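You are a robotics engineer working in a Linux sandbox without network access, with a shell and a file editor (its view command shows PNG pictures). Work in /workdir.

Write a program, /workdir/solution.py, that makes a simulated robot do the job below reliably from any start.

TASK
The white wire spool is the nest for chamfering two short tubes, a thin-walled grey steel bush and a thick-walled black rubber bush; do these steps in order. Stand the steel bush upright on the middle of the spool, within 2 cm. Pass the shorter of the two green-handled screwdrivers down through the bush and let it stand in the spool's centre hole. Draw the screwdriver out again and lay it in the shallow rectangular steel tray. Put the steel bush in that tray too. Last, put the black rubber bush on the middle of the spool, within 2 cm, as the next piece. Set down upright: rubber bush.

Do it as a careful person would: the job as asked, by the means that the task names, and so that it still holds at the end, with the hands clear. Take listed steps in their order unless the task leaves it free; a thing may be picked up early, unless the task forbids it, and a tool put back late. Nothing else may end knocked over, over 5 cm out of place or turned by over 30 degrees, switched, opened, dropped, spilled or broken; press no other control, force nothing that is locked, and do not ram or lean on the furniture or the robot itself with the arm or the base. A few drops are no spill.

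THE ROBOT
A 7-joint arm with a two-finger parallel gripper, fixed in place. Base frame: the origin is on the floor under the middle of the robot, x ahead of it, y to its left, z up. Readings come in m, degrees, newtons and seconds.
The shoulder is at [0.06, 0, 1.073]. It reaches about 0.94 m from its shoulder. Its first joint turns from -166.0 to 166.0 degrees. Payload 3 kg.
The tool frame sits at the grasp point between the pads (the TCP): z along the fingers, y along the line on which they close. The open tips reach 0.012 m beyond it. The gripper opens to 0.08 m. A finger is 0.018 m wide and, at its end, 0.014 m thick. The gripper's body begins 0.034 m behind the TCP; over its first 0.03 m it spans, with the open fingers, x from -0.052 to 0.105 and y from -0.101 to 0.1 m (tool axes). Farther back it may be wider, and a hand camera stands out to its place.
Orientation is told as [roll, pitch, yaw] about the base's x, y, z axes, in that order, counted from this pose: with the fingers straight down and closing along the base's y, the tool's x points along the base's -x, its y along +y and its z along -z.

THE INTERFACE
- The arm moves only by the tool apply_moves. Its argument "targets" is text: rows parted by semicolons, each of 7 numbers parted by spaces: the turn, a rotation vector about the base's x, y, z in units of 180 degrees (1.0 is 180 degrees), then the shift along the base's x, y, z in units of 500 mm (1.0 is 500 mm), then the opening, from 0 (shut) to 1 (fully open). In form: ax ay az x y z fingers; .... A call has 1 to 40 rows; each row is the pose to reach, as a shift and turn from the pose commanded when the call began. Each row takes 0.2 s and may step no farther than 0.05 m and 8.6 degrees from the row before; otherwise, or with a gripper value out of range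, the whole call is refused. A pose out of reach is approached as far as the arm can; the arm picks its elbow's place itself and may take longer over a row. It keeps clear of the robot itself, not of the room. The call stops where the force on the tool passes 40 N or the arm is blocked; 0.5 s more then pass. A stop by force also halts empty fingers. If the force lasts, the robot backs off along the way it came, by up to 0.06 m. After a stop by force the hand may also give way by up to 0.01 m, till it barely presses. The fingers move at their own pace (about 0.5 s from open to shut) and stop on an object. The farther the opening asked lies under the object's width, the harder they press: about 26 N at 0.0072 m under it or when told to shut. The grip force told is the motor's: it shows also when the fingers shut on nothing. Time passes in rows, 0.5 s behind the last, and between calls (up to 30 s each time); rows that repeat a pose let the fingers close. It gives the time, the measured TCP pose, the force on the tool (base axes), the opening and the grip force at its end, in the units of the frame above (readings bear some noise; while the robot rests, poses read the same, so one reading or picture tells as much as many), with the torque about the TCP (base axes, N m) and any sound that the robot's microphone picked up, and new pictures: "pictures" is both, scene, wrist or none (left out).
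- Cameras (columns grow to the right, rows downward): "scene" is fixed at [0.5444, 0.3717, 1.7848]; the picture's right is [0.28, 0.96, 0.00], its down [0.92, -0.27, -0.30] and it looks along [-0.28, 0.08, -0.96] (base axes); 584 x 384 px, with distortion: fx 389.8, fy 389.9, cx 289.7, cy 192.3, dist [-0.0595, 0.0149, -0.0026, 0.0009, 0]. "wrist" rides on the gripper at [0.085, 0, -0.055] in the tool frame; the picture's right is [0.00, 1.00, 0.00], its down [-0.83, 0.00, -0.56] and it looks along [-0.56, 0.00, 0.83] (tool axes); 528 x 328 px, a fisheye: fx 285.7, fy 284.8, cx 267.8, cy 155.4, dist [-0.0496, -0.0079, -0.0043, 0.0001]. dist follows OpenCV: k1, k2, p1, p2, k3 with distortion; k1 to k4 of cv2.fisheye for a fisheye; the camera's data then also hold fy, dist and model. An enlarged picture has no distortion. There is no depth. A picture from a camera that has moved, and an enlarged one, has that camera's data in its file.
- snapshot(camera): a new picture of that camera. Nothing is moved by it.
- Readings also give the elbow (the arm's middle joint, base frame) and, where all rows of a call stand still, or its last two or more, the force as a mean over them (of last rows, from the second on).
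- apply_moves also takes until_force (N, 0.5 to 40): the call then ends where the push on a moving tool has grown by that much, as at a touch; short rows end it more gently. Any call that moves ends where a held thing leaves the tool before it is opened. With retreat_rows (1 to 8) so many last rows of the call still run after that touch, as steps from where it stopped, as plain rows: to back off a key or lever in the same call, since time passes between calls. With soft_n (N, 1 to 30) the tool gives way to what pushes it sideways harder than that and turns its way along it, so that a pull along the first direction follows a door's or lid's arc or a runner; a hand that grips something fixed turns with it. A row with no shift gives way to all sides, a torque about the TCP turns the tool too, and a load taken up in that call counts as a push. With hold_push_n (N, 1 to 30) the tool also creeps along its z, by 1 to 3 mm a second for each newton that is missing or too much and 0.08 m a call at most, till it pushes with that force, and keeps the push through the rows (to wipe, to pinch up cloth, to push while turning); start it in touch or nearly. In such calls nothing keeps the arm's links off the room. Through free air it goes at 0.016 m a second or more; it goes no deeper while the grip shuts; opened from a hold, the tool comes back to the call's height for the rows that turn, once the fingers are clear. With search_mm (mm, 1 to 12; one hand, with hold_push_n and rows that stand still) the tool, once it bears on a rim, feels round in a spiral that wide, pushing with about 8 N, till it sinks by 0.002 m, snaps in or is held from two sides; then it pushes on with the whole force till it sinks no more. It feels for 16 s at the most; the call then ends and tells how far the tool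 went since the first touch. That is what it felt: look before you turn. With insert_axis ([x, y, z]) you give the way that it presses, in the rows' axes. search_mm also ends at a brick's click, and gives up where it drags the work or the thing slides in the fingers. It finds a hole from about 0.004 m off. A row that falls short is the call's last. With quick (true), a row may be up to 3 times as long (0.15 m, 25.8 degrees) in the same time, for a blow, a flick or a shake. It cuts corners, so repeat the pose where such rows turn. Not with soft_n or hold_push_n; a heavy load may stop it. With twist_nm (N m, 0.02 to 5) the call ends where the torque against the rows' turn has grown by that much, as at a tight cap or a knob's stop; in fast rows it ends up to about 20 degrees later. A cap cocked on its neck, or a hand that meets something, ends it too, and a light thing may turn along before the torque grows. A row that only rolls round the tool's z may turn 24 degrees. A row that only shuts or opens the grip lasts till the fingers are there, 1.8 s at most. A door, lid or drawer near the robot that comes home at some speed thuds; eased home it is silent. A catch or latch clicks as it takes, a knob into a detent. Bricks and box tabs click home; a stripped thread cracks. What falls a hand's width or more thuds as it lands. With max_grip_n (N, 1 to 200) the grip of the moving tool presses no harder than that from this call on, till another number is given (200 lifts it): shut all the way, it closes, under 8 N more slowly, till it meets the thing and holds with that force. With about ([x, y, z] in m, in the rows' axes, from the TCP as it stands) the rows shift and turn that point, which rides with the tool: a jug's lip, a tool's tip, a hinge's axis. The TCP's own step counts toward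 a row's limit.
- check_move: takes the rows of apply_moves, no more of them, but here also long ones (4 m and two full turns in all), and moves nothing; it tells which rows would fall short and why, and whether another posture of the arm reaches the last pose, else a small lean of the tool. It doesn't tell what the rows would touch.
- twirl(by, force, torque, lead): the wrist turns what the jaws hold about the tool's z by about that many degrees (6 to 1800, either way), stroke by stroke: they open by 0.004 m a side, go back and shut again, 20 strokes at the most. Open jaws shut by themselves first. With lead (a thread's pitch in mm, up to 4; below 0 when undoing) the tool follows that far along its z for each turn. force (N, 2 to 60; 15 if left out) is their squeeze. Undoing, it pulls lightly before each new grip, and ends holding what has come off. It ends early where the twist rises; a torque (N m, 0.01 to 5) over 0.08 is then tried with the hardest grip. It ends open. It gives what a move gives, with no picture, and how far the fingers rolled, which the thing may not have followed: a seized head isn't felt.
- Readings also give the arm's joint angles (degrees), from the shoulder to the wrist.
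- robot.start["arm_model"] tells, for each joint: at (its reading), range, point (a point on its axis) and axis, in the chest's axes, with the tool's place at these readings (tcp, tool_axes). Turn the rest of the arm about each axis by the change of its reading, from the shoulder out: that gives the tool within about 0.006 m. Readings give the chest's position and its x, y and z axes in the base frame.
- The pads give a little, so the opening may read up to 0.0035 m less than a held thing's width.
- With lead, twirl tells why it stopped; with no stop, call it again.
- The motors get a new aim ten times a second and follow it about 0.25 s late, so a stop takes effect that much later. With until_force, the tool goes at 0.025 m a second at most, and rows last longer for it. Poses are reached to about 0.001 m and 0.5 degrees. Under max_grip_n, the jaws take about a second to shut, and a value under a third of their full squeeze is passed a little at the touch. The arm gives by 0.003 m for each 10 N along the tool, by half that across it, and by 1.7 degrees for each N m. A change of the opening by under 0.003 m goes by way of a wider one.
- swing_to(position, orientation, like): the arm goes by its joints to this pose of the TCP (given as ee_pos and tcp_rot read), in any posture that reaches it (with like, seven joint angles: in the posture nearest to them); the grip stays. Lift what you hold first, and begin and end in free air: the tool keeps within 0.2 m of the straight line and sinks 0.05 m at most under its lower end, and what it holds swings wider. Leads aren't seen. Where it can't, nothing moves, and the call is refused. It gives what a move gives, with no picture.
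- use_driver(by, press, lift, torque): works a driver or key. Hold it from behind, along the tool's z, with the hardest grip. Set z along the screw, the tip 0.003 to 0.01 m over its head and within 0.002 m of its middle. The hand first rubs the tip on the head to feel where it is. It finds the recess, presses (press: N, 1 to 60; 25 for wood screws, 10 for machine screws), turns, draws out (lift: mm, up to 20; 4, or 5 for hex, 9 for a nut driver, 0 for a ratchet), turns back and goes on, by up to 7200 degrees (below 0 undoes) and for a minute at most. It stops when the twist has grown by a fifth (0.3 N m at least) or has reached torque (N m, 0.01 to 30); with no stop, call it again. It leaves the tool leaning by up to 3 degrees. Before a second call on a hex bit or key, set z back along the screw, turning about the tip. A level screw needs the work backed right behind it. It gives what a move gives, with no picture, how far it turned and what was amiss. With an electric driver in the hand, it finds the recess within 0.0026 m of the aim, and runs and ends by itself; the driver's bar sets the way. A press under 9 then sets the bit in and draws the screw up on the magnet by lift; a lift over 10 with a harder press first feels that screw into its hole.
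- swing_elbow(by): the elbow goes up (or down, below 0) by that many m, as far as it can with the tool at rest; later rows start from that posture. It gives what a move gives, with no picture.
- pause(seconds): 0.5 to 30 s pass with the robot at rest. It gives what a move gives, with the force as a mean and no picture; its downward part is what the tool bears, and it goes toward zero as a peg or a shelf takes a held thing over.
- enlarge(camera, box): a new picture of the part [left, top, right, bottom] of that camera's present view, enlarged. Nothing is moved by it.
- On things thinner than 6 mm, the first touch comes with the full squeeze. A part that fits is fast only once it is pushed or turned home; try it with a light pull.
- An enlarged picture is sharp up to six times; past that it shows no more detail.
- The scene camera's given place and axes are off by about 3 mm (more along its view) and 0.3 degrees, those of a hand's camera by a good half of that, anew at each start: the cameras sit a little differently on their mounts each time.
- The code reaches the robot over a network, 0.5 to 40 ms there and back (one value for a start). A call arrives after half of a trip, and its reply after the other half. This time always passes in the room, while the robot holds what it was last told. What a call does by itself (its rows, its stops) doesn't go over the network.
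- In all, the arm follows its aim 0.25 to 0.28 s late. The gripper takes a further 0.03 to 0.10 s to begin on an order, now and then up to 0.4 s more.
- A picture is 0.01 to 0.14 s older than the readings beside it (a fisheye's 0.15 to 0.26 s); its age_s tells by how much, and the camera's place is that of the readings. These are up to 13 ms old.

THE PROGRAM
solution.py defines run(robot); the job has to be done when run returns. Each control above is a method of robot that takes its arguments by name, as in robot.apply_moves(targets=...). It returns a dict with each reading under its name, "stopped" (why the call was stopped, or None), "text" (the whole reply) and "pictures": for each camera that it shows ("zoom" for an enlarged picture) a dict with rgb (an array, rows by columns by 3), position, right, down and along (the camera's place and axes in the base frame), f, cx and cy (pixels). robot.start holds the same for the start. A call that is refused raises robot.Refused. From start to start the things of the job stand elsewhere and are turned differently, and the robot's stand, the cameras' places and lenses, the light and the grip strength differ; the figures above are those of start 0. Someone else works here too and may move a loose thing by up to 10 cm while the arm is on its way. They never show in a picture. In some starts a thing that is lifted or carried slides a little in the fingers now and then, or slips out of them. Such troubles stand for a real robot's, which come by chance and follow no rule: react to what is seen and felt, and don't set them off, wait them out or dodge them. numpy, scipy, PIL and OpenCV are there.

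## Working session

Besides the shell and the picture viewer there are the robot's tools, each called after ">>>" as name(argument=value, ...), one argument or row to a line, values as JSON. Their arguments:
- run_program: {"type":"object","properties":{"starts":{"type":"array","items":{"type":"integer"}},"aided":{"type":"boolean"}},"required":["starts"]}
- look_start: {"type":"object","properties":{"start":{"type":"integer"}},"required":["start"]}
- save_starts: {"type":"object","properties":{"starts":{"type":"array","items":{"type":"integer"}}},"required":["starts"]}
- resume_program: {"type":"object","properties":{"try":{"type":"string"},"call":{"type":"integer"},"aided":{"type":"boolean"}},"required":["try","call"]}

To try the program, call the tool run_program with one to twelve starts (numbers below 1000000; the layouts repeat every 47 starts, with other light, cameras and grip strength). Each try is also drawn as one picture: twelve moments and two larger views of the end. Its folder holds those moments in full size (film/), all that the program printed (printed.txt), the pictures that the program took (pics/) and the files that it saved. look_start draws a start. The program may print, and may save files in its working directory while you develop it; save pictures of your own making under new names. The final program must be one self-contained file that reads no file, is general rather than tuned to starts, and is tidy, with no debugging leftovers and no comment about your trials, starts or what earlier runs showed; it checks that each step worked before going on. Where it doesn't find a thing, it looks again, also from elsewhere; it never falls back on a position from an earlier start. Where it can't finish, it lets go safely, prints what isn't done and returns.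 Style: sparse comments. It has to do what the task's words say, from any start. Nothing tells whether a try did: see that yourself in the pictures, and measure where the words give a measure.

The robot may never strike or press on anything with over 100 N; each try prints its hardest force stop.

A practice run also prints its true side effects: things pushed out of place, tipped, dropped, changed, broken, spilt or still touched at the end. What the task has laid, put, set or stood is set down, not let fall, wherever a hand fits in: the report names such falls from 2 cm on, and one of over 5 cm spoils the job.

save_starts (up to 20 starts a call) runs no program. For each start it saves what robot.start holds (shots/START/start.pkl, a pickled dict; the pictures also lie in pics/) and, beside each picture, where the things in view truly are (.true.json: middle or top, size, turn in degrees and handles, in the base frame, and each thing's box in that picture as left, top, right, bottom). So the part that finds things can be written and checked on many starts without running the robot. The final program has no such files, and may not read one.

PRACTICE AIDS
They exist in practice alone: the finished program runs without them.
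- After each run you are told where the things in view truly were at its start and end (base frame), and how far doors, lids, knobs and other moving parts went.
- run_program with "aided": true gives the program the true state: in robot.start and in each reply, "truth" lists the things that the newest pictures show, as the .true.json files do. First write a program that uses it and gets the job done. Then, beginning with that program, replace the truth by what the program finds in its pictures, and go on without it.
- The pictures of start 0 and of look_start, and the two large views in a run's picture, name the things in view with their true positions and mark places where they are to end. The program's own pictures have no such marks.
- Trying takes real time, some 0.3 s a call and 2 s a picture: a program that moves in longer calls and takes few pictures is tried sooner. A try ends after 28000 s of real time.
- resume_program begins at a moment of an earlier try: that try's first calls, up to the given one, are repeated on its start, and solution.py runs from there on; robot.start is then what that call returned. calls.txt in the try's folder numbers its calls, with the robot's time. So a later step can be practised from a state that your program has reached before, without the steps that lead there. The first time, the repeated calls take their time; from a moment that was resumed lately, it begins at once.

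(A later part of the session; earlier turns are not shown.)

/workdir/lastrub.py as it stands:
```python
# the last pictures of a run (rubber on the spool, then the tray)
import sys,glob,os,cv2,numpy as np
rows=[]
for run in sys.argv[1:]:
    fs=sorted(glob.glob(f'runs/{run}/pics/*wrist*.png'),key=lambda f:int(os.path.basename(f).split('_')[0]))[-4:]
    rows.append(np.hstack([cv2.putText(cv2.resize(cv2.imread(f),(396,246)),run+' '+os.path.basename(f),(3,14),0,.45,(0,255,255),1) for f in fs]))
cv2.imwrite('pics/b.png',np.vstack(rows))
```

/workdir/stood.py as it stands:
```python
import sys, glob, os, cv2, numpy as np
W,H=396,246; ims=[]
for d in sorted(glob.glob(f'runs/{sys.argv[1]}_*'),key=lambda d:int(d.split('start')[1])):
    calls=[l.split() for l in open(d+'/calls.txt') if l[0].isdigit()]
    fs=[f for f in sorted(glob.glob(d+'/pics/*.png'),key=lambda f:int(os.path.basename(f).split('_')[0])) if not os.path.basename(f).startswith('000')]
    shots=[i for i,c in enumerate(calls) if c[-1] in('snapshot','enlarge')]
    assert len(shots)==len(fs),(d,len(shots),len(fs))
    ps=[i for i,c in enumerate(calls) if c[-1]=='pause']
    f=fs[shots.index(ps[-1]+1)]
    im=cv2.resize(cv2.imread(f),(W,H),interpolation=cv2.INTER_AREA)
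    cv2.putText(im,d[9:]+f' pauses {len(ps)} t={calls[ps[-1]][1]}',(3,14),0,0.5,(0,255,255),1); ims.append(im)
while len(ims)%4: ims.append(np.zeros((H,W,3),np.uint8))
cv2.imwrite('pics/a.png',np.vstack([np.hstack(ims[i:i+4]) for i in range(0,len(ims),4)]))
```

View /workdir/pics/a.png

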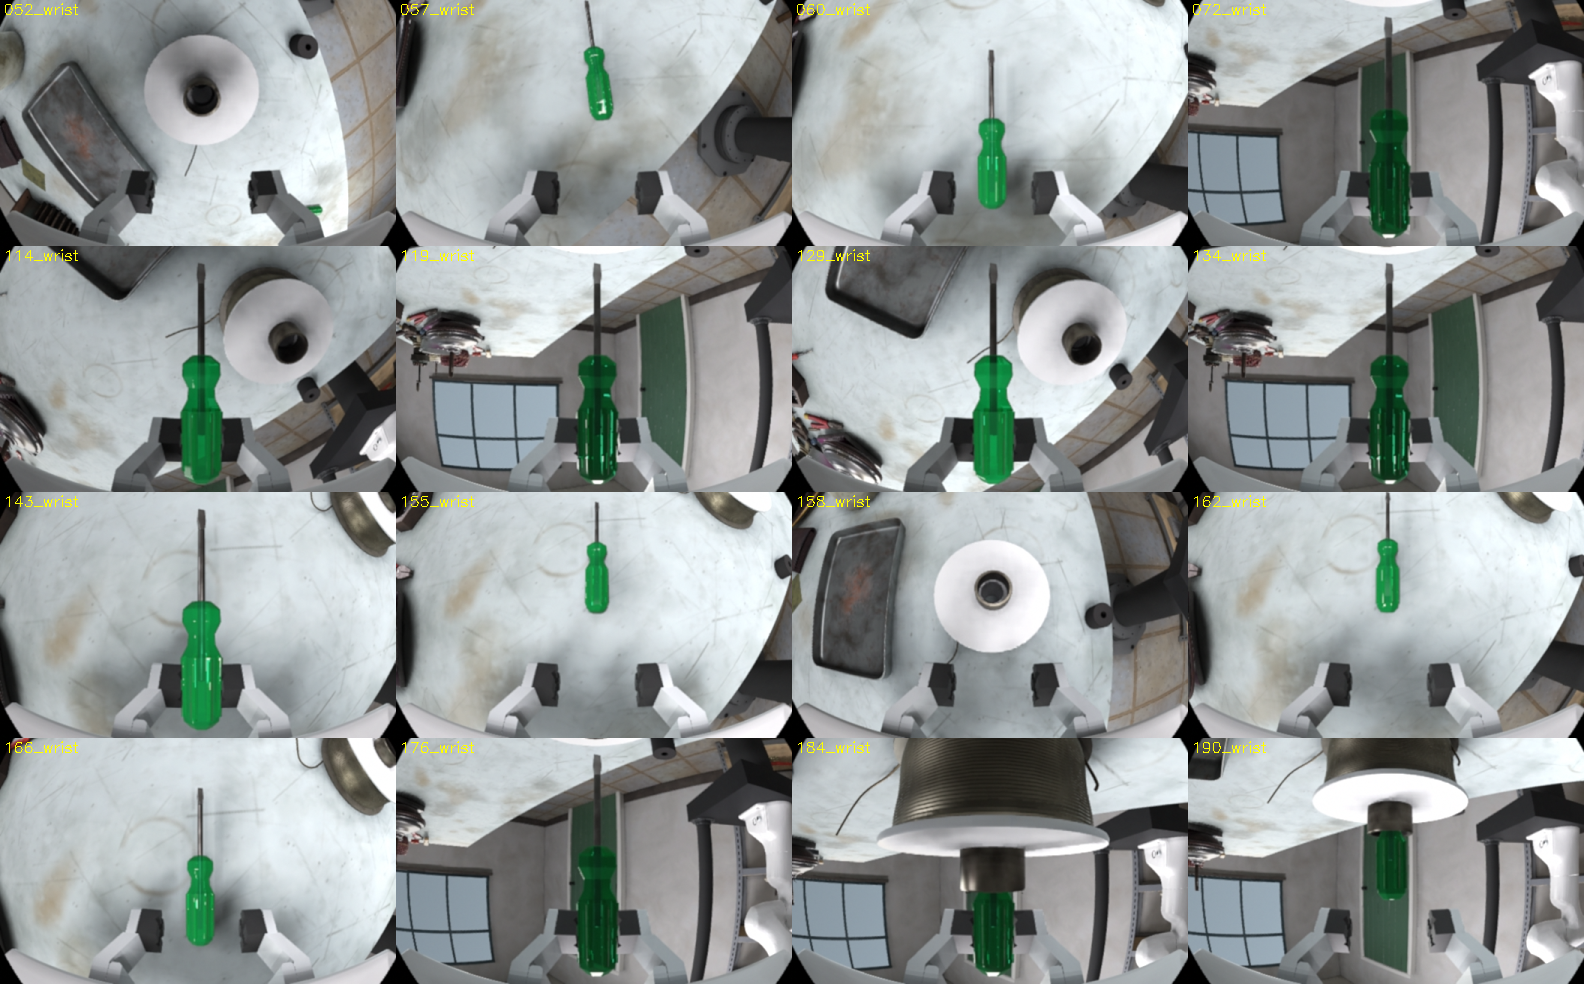

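>>> run_program(
  starts=[401,402,403,404,405,406,407,408,409,410,411,412],
)

```text
start 401: the program ran to its end; ended at 298 s after 208 calls; force stops 0; side effects: none; picture: runs/045_start401/film.png
truly, at the start (base frame, m): steel bush middle [0.222, 0.57, 0.77], turned -168.0 degrees; winding wire spool middle [0.379, 0.496, 0.789], turned 140.0 degrees; short screwdriver middle [0.313, 0.405, 0.77], turned -64.0 degrees; parts tray top [0.488, 0.61, 0.764], turned -51.0 degrees; hard rubber bush middle [0.438, 0.358, 0.773], turned 17.0 degrees
truly, at the end (base frame, m): steel bush middle [0.482, 0.56, 0.774], turned -159.0 degrees; winding wire spool middle [0.378, 0.496, 0.789], turned 140.0 degrees; short screwdriver middle [0.488, 0.612, 0.774], turned 153.0 degrees; parts tray top [0.488, 0.61, 0.764], turned -51.0 degrees; hard rubber bush middle [0.377, 0.495, 0.829], turned 30.0 degrees; parts tray middle [0.488, 0.61, 0.772], turned -51.0 degrees; winding wire middle [0.383, 0.53, 0.764]; slot insulating paper middle [0.716, 0.699, 0.76], its own corners [[0.758, 0.72, 0.76], [0.685, 0.736, 0.76], [0.673, 0.677, 0.76], [0.746, 0.662, 0.76]], 100% lying open; plastic tub middle [0.75, 0.453, 0.803], turned 135.0 degrees; finned motor housing middle [0.691, 0.853, 0.827], turned 135.0 degrees; leather wallet middle [0.806, 0.647, 0.774], turned 121.0 degrees; thin screwdriver middle [0.491, 0.882, 0.766], turned -98.0 degrees; hexagonal pot middle [0.444, 0.96, 0.78], turned 141.0 degrees
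truly, parts that move: combination pliers handle turns from 0 (shut) to 32 (open) degrees: 0 at the start, 0 to 0 on the way, 0 at the end

start 402: the program ran to its end; ended at 250 s after 173 calls; force stops 0; side effects: none; picture: runs/045_start402/film.png
truly, at the start (base frame, m): steel bush middle [0.205, 0.583, 0.77], turned 134.0 degrees; winding wire spool middle [0.293, 0.453, 0.787], turned -34.0 degrees; short screwdriver middle [0.09, 0.716, 0.77], turned -30.0 degrees; parts tray top [0.482, 0.647, 0.764], turned -4.0 degrees; hard rubber bush middle [0.637, 0.333, 0.773], turned -82.0 degrees; winding wire middle [0.188, 0.445, 0.76]
truly, at the end (base frame, m): steel bush middle [0.444, 0.614, 0.774], turned 39.0 degrees; winding wire spool middle [0.293, 0.453, 0.787], turned -34.0 degrees; short screwdriver middle [0.484, 0.648, 0.774], turned -4.0 degrees; parts tray top [0.482, 0.647, 0.764], turned -4.0 degrees; hard rubber bush middle [0.292, 0.452, 0.828], turned -49.0 degrees; parts tray middle [0.482, 0.647, 0.772], turned -4.0 degrees; slot insulating paper middle [0.68, 0.734, 0.76], its own corners [[0.723, 0.756, 0.76], [0.65, 0.771, 0.76], [0.637, 0.712, 0.76], [0.711, 0.697, 0.76]], 100% lying open; plastic tub middle [0.714, 0.488, 0.803], turned 135.0 degrees; winding wire middle [0.188, 0.445, 0.76]; finned motor housing middle [0.655, 0.888, 0.827], turned 135.0 degrees; leather wallet middle [0.771, 0.683, 0.774], turned 121.0 degrees; thin screwdriver middle [0.456, 0.917, 0.766], turned -98.0 degrees; hexagonal pot middle [0.409, 0.996, 0.78], turned 141.0 degrees
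truly, parts that move: combination pliers handle turns from 0 (shut) to 32 (open) degrees: 0 at the start, 0 to 0 on the way, 0 at the end; tare key slides from 0 (shut) to 2 (open) mm: -0 at the start, -0 to -0 on the way, -0 at the end

start 403: the program ran to its end; ended at 225 s after 167 calls; force stops 0; side effects: none; picture: runs/045_start403/film.png
truly, at the start (base frame, m): steel bush middle [0.417, 0.37, 0.77], turned -54.0 degrees; winding wire spool middle [0.485, 0.127, 0.787], turned -38.0 degrees; short screwdriver middle [0.45, 0.687, 0.77], turned 72.0 degrees; parts tray top [0.686, 0.116, 0.764], turned -69.0 degrees; hard rubber bush middle [0.565, -0.071, 0.773], turned -40.0 degrees; winding wire middle [0.38, 0.126, 0.759]
truly, at the end (base frame, m): steel bush middle [0.639, 0.135, 0.774], turned 131.0 degrees; winding wire spool middle [0.485, 0.127, 0.787], turned -38.0 degrees; short screwdriver middle [0.69, 0.115, 0.774], turned -93.0 degrees; parts tray top [0.686, 0.116, 0.764], turned -69.0 degrees; hard rubber bush middle [0.485, 0.127, 0.828], turned -11.0 degrees; parts tray middle [0.686, 0.116, 0.772], turned -69.0 degrees; plastic tub middle [0.8, -0.11, 0.803], turned 90.0 degrees; winding wire middle [0.38, 0.126, 0.759]; slot insulating paper middle [0.95, 0.088, 0.76], its own corners [[0.996, 0.073, 0.76], [0.955, 0.136, 0.76], [0.904, 0.103, 0.76], [0.945, 0.04, 0.76]], 100% lying open; leather wallet middle [0.978, -0.012, 0.774], turned 76.0 degrees; finned motor housing middle [1.042, 0.215, 0.827], turned 90.0 degrees; thin screwdriver middle [0.921, 0.376, 0.766], turned -143.0 degrees
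truly, parts that move: combination pliers handle turns from 0 (shut) to 32 (open) degrees: 0 at the start, 0 to 0 on the way, 0 at the end; tare key slides from 0 (shut) to 2 (open) mm: -0 at the start, -0 to -0 on the way, -0 at the end

start 404: the program ran to its end; ended at 237 s after 177 calls; force stops 0; side effects: none; picture: runs/045_start404/film.png
truly, at the start (base frame, m): steel bush middle [0.368, 0.583, 0.77], turned -115.0 degrees; winding wire spool middle [0.283, 0.423, 0.787], turned -139.0 degrees; short screwdriver middle [0.176, 0.547, 0.77], turned -27.0 degrees; parts tray top [0.517, 0.619, 0.764], turned 130.0 degrees; hard rubber bush middle [0.444, 0.328, 0.773], turned 123.0 degrees; winding wire middle [0.31, 0.533, 0.776]
truly, at the end (base frame, m): steel bush middle [0.513, 0.569, 0.774], turned 149.0 degrees; winding wire spool middle [0.283, 0.423, 0.787], turned -139.0 degrees; short screwdriver middle [0.517, 0.619, 0.774], turned -27.0 degrees; parts tray top [0.517, 0.619, 0.764], turned 130.0 degrees; parts tray middle [0.517, 0.619, 0.772], turned 130.0 degrees; plastic tub middle [0.714, 0.488, 0.803], turned 135.0 degrees; winding wire middle [0.31, 0.533, 0.776]; slot insulating paper middle [0.68, 0.734, 0.76], its own corners [[0.723, 0.756, 0.76], [0.65, 0.771, 0.76], [0.637, 0.712, 0.76], [0.711, 0.697, 0.76]], 100% lying open; leather wallet middle [0.771, 0.683, 0.774], turned 121.0 degrees; finned motor housing middle [0.655, 0.888, 0.827], turned 135.0 degrees; thin screwdriver middle [0.456, 0.917, 0.766], turned -98.0 degrees
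truly, parts that move: combination pliers handle turns from 0 (shut) to 32 (open) degrees: 0 at the start, 0 to 0 on the way, 0 at the end

start 405: the program ran to its end; ended at 264 s after 196 calls; force stops 0; side effects: none; picture: runs/045_start405/film.png
truly, at the start (base frame, m): steel bush middle [0.184, 0.526, 0.77], turned 169.0 degrees; winding wire spool middle [0.382, 0.482, 0.787], turned -22.0 degrees; short screwdriver middle [-0.011, 0.783, 0.77], turned 78.0 degrees; parts tray top [0.538, 0.62, 0.764], turned 156.0 degrees; hard rubber bush middle [0.489, 0.314, 0.773], turned -131.0 degrees; winding wire middle [0.255, 0.549, 0.784]; plastic tub middle [0.75, 0.453, 0.803], turned 135.0 degrees; parts tray middle [0.538, 0.62, 0.772], turned 156.0 degrees
truly, at the end (base frame, m): steel bush middle [0.556, 0.574, 0.774], turned 37.0 degrees; winding wire spool middle [0.382, 0.482, 0.787], turned -22.0 degrees; short screwdriver middle [0.537, 0.62, 0.774], turned 1.0 degrees; parts tray top [0.538, 0.62, 0.764], turned 156.0 degrees; hard rubber bush middle [0.381, 0.482, 0.828], turned -99.0 degrees; parts tray middle [0.538, 0.62, 0.772], turned 156.0 degrees; plastic tub middle [0.75, 0.453, 0.803], turned 135.0 degrees; slot insulating paper middle [0.716, 0.699, 0.76], its own corners [[0.758, 0.72, 0.76], [0.685, 0.736, 0.76], [0.673, 0.677, 0.76], [0.746, 0.662, 0.76]], 100% lying open; leather wallet middle [0.806, 0.647, 0.774], turned 121.0 degrees; finned motor housing middle [0.691, 0.853, 0.827], turned 135.0 degrees; winding wire middle [0.255, 0.549, 0.784]; thin screwdriver middle [0.491, 0.882, 0.766], turned -98.0 degrees
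truly, parts that move: tare key slides from 0 (shut) to 2 (open) mm: -0 at the start, -0 to -0 on the way, -0 at the end; combination pliers handle turns from 0 (shut) to 32 (open) degrees: 0 at the start, 0 to 0 on the way, 0 at the end
the screwdriver did not go through the bush into the hole; trying again

start 406: the program ran to its end; ended at 393 s after 277 calls; force stops 0; side effects: none; picture: runs/045_start406/film.png
truly, at the start (base frame, m): steel bush middle [0.127, 0.54, 0.77], turned 161.0 degrees; winding wire spool middle [0.256, 0.475, 0.787], turned -90.0 degrees; short screwdriver middle [0.239, 0.679, 0.77], turned -135.0 degrees; parts tray top [0.547, 0.619, 0.764], turned -67.0 degrees; hard rubber bush middle [0.506, 0.253, 0.773], turned -114.0 degrees; winding wire middle [0.271, 0.615, 0.773]; parts tray middle [0.547, 0.619, 0.772], turned -67.0 degrees
truly, at the end (base frame, m): steel bush middle [0.575, 0.554, 0.774], turned -141.0 degrees; winding wire spool middle [0.256, 0.475, 0.787], turned -90.0 degrees; short screwdriver middle [0.514, 0.634, 0.774], turned 138.0 degrees; parts tray top [0.547, 0.619, 0.764], turned -67.0 degrees; hard rubber bush middle [0.255, 0.474, 0.828], turned -70.0 degrees; parts tray middle [0.547, 0.619, 0.772], turned -67.0 degrees; plastic tub middle [0.75, 0.453, 0.803], turned 135.0 degrees; slot insulating paper middle [0.716, 0.699, 0.76], its own corners [[0.758, 0.72, 0.76], [0.685, 0.736, 0.76], [0.673, 0.677, 0.76], [0.746, 0.662, 0.76]], 100% lying open; leather wallet middle [0.806, 0.647, 0.774], turned 121.0 degrees; finned motor housing middle [0.691, 0.853, 0.827], turned 135.0 degrees; winding wire middle [0.271, 0.615, 0.773]; thin screwdriver middle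 [0.491, 0.882, 0.766], turned -98.0 degrees
truly, parts that move: combination pliers handle turns from 0 (shut) to 32 (open) degrees: 0 at the start, 0 to 0 on the way, 0 at the end
the steel bush slipped out of the fingers; trying again

start 407: the program ran to its end; ended at 260 s after 177 calls; force stops 0; side effects: none; picture: runs/045_start407/film.png
truly, at the start (base frame, m): steel bush middle [0.122, 0.781, 0.77], turned -16.0 degrees; winding wire spool middle [0.431, 0.437, 0.788], turned 170.0 degrees; short screwdriver middle [0.067, 0.612, 0.77], turned 171.0 degrees; parts tray top [0.403, 0.7, 0.764], turned -45.0 degrees; hard rubber bush middle [0.591, 0.386, 0.773], turned 54.0 degrees
truly, at the end (base frame, m): steel bush middle [0.404, 0.648, 0.774], turned -105.0 degrees; winding wire spool middle [0.431, 0.437, 0.788], turned 170.0 degrees; short screwdriver middle [0.406, 0.701, 0.774], turned 134.0 degrees; parts tray top [0.403, 0.7, 0.764], turned -45.0 degrees; hard rubber bush middle [0.43, 0.437, 0.829], turned 54.0 degrees; parts tray middle [0.403, 0.7, 0.772], turned -45.0 degrees; winding wire middle [0.469, 0.495, 0.768]; slot insulating paper middle [0.68, 0.734, 0.76], its own corners [[0.723, 0.756, 0.76], [0.65, 0.771, 0.76], [0.637, 0.712, 0.76], [0.711, 0.697, 0.76]], 100% lying open; finned motor housing middle [0.655, 0.888, 0.827], turned 135.0 degrees; thin screwdriver middle [0.456, 0.917, 0.766], turned -98.0 degrees; plastic tub middle [0.714, 0.488, 0.803], turned 135.0 degrees; hexagonal pot middle [0.409, 0.996, 0.78], turned 141.0 degrees; leather wallet middle [0.771, 0.683, 0.774], turned 121.0 degrees; combination pliers handle middle [0.291, 1.009, 0.767], turned to 0.0 degrees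 (shut 0.0, open 32.0); grey fan top cover middle [0.167, 0.976, 0.833], turned 175.0 degrees; combination pliers middle [0.274, 1.0, 0.767], turned -99.0 degrees
truly, parts that move: combination pliers handle turns from 0 (shut) to 32 (open) degrees: 0 at the start, 0 to 0 on the way, 0 at the end; tare key slides from 0 (shut) to 2 (open) mm: -0 at the start, -0 to -0 on the way, -0 at the end

start 408: the program ran to its end; ended at 260 s after 184 calls; force stops 0; side effects: none; picture: runs/045_start408/film.png
truly, at the start (base frame, m): steel bush middle [0.27, 0.709, 0.77], turned -131.0 degrees; winding wire spool middle [0.24, 0.485, 0.787], turned -169.0 degrees; short screwdriver middle [0.064, 0.645, 0.77], turned 154.0 degrees; parts tray top [0.486, 0.695, 0.764], turned 154.0 degrees; hard rubber bush middle [0.337, 0.364, 0.773], turned -103.0 degrees; winding wire middle [0.301, 0.567, 0.776]
truly, at the end (base frame, m): steel bush middle [0.502, 0.646, 0.774], turned 100.0 degrees; winding wire spool middle [0.24, 0.485, 0.787], turned -169.0 degrees; short screwdriver middle [0.485, 0.694, 0.774], turned 0.0 degrees; parts tray top [0.486, 0.695, 0.764], turned 154.0 degrees; hard rubber bush middle [0.239, 0.486, 0.828], turned -87.0 degrees; parts tray middle [0.486, 0.695, 0.772], turned 154.0 degrees; plastic tub middle [0.679, 0.523, 0.803], turned 135.0 degrees; slot insulating paper middle [0.645, 0.769, 0.76], its own corners [[0.688, 0.791, 0.76], [0.614, 0.806, 0.76], [0.602, 0.748, 0.76], [0.675, 0.732, 0.76]], 100% lying open; winding wire middle [0.301, 0.567, 0.776]; leather wallet middle [0.736, 0.718, 0.774], turned 121.0 degrees; finned motor housing middle [0.62, 0.924, 0.827], turned 135.0 degrees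; thin screwdriver middle [0.421, 0.952, 0.766], turned -98.0 degrees; burnt fan stator middle [0.905, 0.665, 0.837], turned 155.0 degrees
truly, parts that move: combination pliers handle turns from 0 (shut) to 32 (open) degrees: 0 at the start, 0 to 0 on the way, 0 at the end
the screwdriver did not go through the bush into the hole; trying again

start 409: the program ran to its end; ended at 332 s after 227 calls; force stops 0; side effects: none; picture: runs/045_start409/film.png
truly, at the start (base frame, m): steel bush middle [0.211, 0.631, 0.77], turned 180.0 degrees; winding wire spool middle [0.132, 0.554, 0.787], turned 125.0 degrees; short screwdriver middle [0.012, 0.701, 0.77], turned 26.0 degrees; parts tray top [0.409, 0.684, 0.764], turned 157.0 degrees; hard rubber bush middle [0.448, 0.216, 0.773], turned 172.0 degrees; winding wire middle [0.23, 0.539, 0.778]
truly, at the end (base frame, m): steel bush middle [0.429, 0.638, 0.774], turned 100.0 degrees; winding wire spool middle [0.132, 0.554, 0.787], turned 125.0 degrees; short screwdriver middle [0.411, 0.686, 0.774], turned 3.0 degrees; parts tray top [0.409, 0.684, 0.764], turned 157.0 degrees; hard rubber bush middle [0.131, 0.552, 0.828], turned -145.0 degrees; parts tray middle [0.409, 0.684, 0.772], turned 157.0 degrees; winding wire middle [0.23, 0.539, 0.778]; thin screwdriver middle [0.491, 0.882, 0.766], turned -98.0 degrees; finned motor housing middle [0.691, 0.853, 0.827], turned 135.0 degrees; slot insulating paper middle [0.716, 0.699, 0.76], its own corners [[0.758, 0.72, 0.76], [0.685, 0.736, 0.76], [0.673, 0.677, 0.76], [0.746, 0.662, 0.76]], 100% lying open; hexagonal pot middle [0.444, 0.96, 0.78], turned 141.0 degrees; grey fan top cover middle [0.202, 0.94, 0.833],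 turned 175.0 degrees; combination pliers handle middle [0.327, 0.974, 0.767], turned to 0.0 degrees (shut 0.0, open 32.0); grey fan stator middle [0.202, 0.94, 0.853], turned 175.0 degrees; plastic tub middle [0.75, 0.453, 0.803], turned 135.0 degrees; combination pliers middle [0.309, 0.965, 0.767], turned -99.0 degrees
truly, parts that move: combination pliers handle turns from 0 (shut) to 32 (open) degrees: 0 at the start, 0 to 0 on the way, 0 at the end; tare key slides from 0 (shut) to 2 (open) mm: -0 at the start, -0 to -0 on the way, -0 at the end

start 410: the program ran to its end; ended at 231 s after 170 calls; force stops 0; side effects: none; picture: runs/045_start410/film.png
truly, at the start (base frame, m): steel bush middle [0.351, 0.59, 0.77], turned 18.0 degrees; winding wire spool middle [0.214, 0.573, 0.787], turned -49.0 degrees; short screwdriver middle [0.263, 0.798, 0.77], turned 30.0 degrees; parts tray top [0.575, 0.596, 0.764], turned -126.0 degrees; hard rubber bush middle [0.678, 0.329, 0.773], turned 163.0 degrees; parts tray middle [0.575, 0.596, 0.772], turned -126.0 degrees; winding wire middle [0.11, 0.591, 0.76]; plastic tub middle [0.75, 0.523, 0.803], turned 135.0 degrees
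truly, at the end (base frame, m): steel bush middle [0.583, 0.544, 0.774], turned -77.0 degrees; winding wire spool middle [0.214, 0.573, 0.787], turned -49.0 degrees; short screwdriver middle [0.577, 0.595, 0.774], turned 29.0 degrees; parts tray top [0.575, 0.596, 0.764], turned -126.0 degrees; hard rubber bush middle [0.213, 0.572, 0.828], turned -152.0 degrees; parts tray middle [0.575, 0.596, 0.772], turned -126.0 degrees; plastic tub middle [0.75, 0.523, 0.803], turned 135.0 degrees; slot insulating paper middle [0.716, 0.769, 0.76], its own corners [[0.758, 0.791, 0.76], [0.685, 0.806, 0.76], [0.673, 0.748, 0.76], [0.746, 0.732, 0.76]], 100% lying open; leather wallet middle [0.806, 0.718, 0.774], turned 121.0 degrees; finned motor housing middle [0.691, 0.924, 0.827], turned 135.0 degrees
truly, parts that move: combination pliers handle turns from 0 (shut) to 32 (open) degrees: 0 at the start, 0 to 0 on the way, 0 at the end

start 411: the program ran to its end; ended at 255 s after 196 calls; force stops 0; side effects: none; picture: runs/045_start411/film.png
truly, at the start (base frame, m): steel bush middle [0.599, 0.406, 0.77], turned 69.0 degrees; winding wire spool middle [0.541, 0.222, 0.787], turned -1.0 degrees; short screwdriver middle [0.4, 0.576, 0.77], turned 90.0 degrees; parts tray top [0.725, 0.116, 0.764], turned 94.0 degrees; hard rubber bush middle [0.414, -0.004, 0.773], turned -118.0 degrees; winding wire middle [0.519, 0.296, 0.772]; parts tray middle [0.725, 0.116, 0.772], turned 94.0 degrees
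truly, at the end (base frame, m): steel bush middle [0.691, 0.08, 0.774], turned -32.0 degrees; winding wire spool middle [0.541, 0.222, 0.787], turned -1.0 degrees; short screwdriver middle [0.729, 0.12, 0.774], turned -62.0 degrees; parts tray top [0.725, 0.116, 0.764], turned 94.0 degrees; hard rubber bush middle [0.54, 0.223, 0.828], turned -90.0 degrees; parts tray middle [0.725, 0.116, 0.772], turned 94.0 degrees; plastic tub middle [0.8, -0.16, 0.803], turned 90.0 degrees; slot insulating paper middle [0.95, 0.038, 0.76], its own corners [[0.996, 0.023, 0.76], [0.955, 0.086, 0.76], [0.904, 0.053, 0.76], [0.945, -0.01, 0.76]], 100% lying open; winding wire middle [0.519, 0.296, 0.772]; finned motor housing middle [1.042, 0.165, 0.827], turned 90.0 degrees; leather wallet middle [0.978, -0.062, 0.774], turned 76.0 degrees; thin screwdriver middle [0.921, 0.326, 0.766], turned -143.0 degrees
truly, parts that move: combination pliers handle turns from 0 (shut) to 32 (open) degrees: 0 at the start, 0 to 0 on the way, 0 at the end; tare key slides from 0 (shut) to 2 (open) mm: -0 at the start, -0 to -0 on the way, -0 at the end

start 412: the program ran to its end; ended at 233 s after 172 calls; force stops 0; side effects: none; picture: runs/045_start412/film.png
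truly, at the start (base frame, m): steel bush middle [0.021, 0.639, 0.77], turned -60.0 degrees; winding wire spool middle [0.295, 0.506, 0.788], turned 103.0 degrees; short screwdriver middle [0.037, 0.699, 0.77], turned -35.0 degrees; parts tray top [0.465, 0.604, 0.764], turned 127.0 degrees; hard rubber bush middle [0.542, 0.266, 0.773], turned -158.0 degrees; winding wire middle [0.354, 0.514, 0.772]; parts tray middle [0.465, 0.604, 0.772], turned 127.0 degrees
truly, at the end (base frame, m): steel bush middle [0.519, 0.6, 0.774], turned 157.0 degrees; winding wire spool middle [0.295, 0.506, 0.788], turned 103.0 degrees; short screwdriver middle [0.465, 0.603, 0.774], turned -53.0 degrees; parts tray top [0.465, 0.604, 0.764], turned 127.0 degrees; hard rubber bush middle [0.295, 0.506, 0.829], turned -113.0 degrees; parts tray middle [0.465, 0.604, 0.772], turned 127.0 degrees; plastic tub middle [0.679, 0.523, 0.803], turned 135.0 degrees; winding wire middle [0.355, 0.514, 0.772]; slot insulating paper middle [0.645, 0.769, 0.76], its own corners [[0.688, 0.791, 0.76], [0.614, 0.806, 0.76], [0.602, 0.748, 0.76], [0.675, 0.732, 0.76]], 100% lying open; leather wallet middle [0.736, 0.718, 0.774], turned 121.0 degrees; finned motor housing middle [0.62, 0.924, 0.827], turned 135.0 degrees; burnt fan stator middle [0.905, 0.665, 0.837], turned 155.0 degrees; burnt fan bottom cover middle [0.905, 0.665, 0.778], turned 155.0 degrees
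truly, parts that move: combination pliers handle turns from 0 (shut) to 32 (open) degrees: 0 at the start, 0 to 0 on the way, 0 at the end; tare key slides from 0 (shut) to 2 (open) mm: -0 at the start, -0 to -0 on the way, -0 at the end
```

```bash
cd /workdir && cmp solution.py old/final_044.py && python stood.py 045 && python lastrub.py 045_start404
```

```text
(no output)
```

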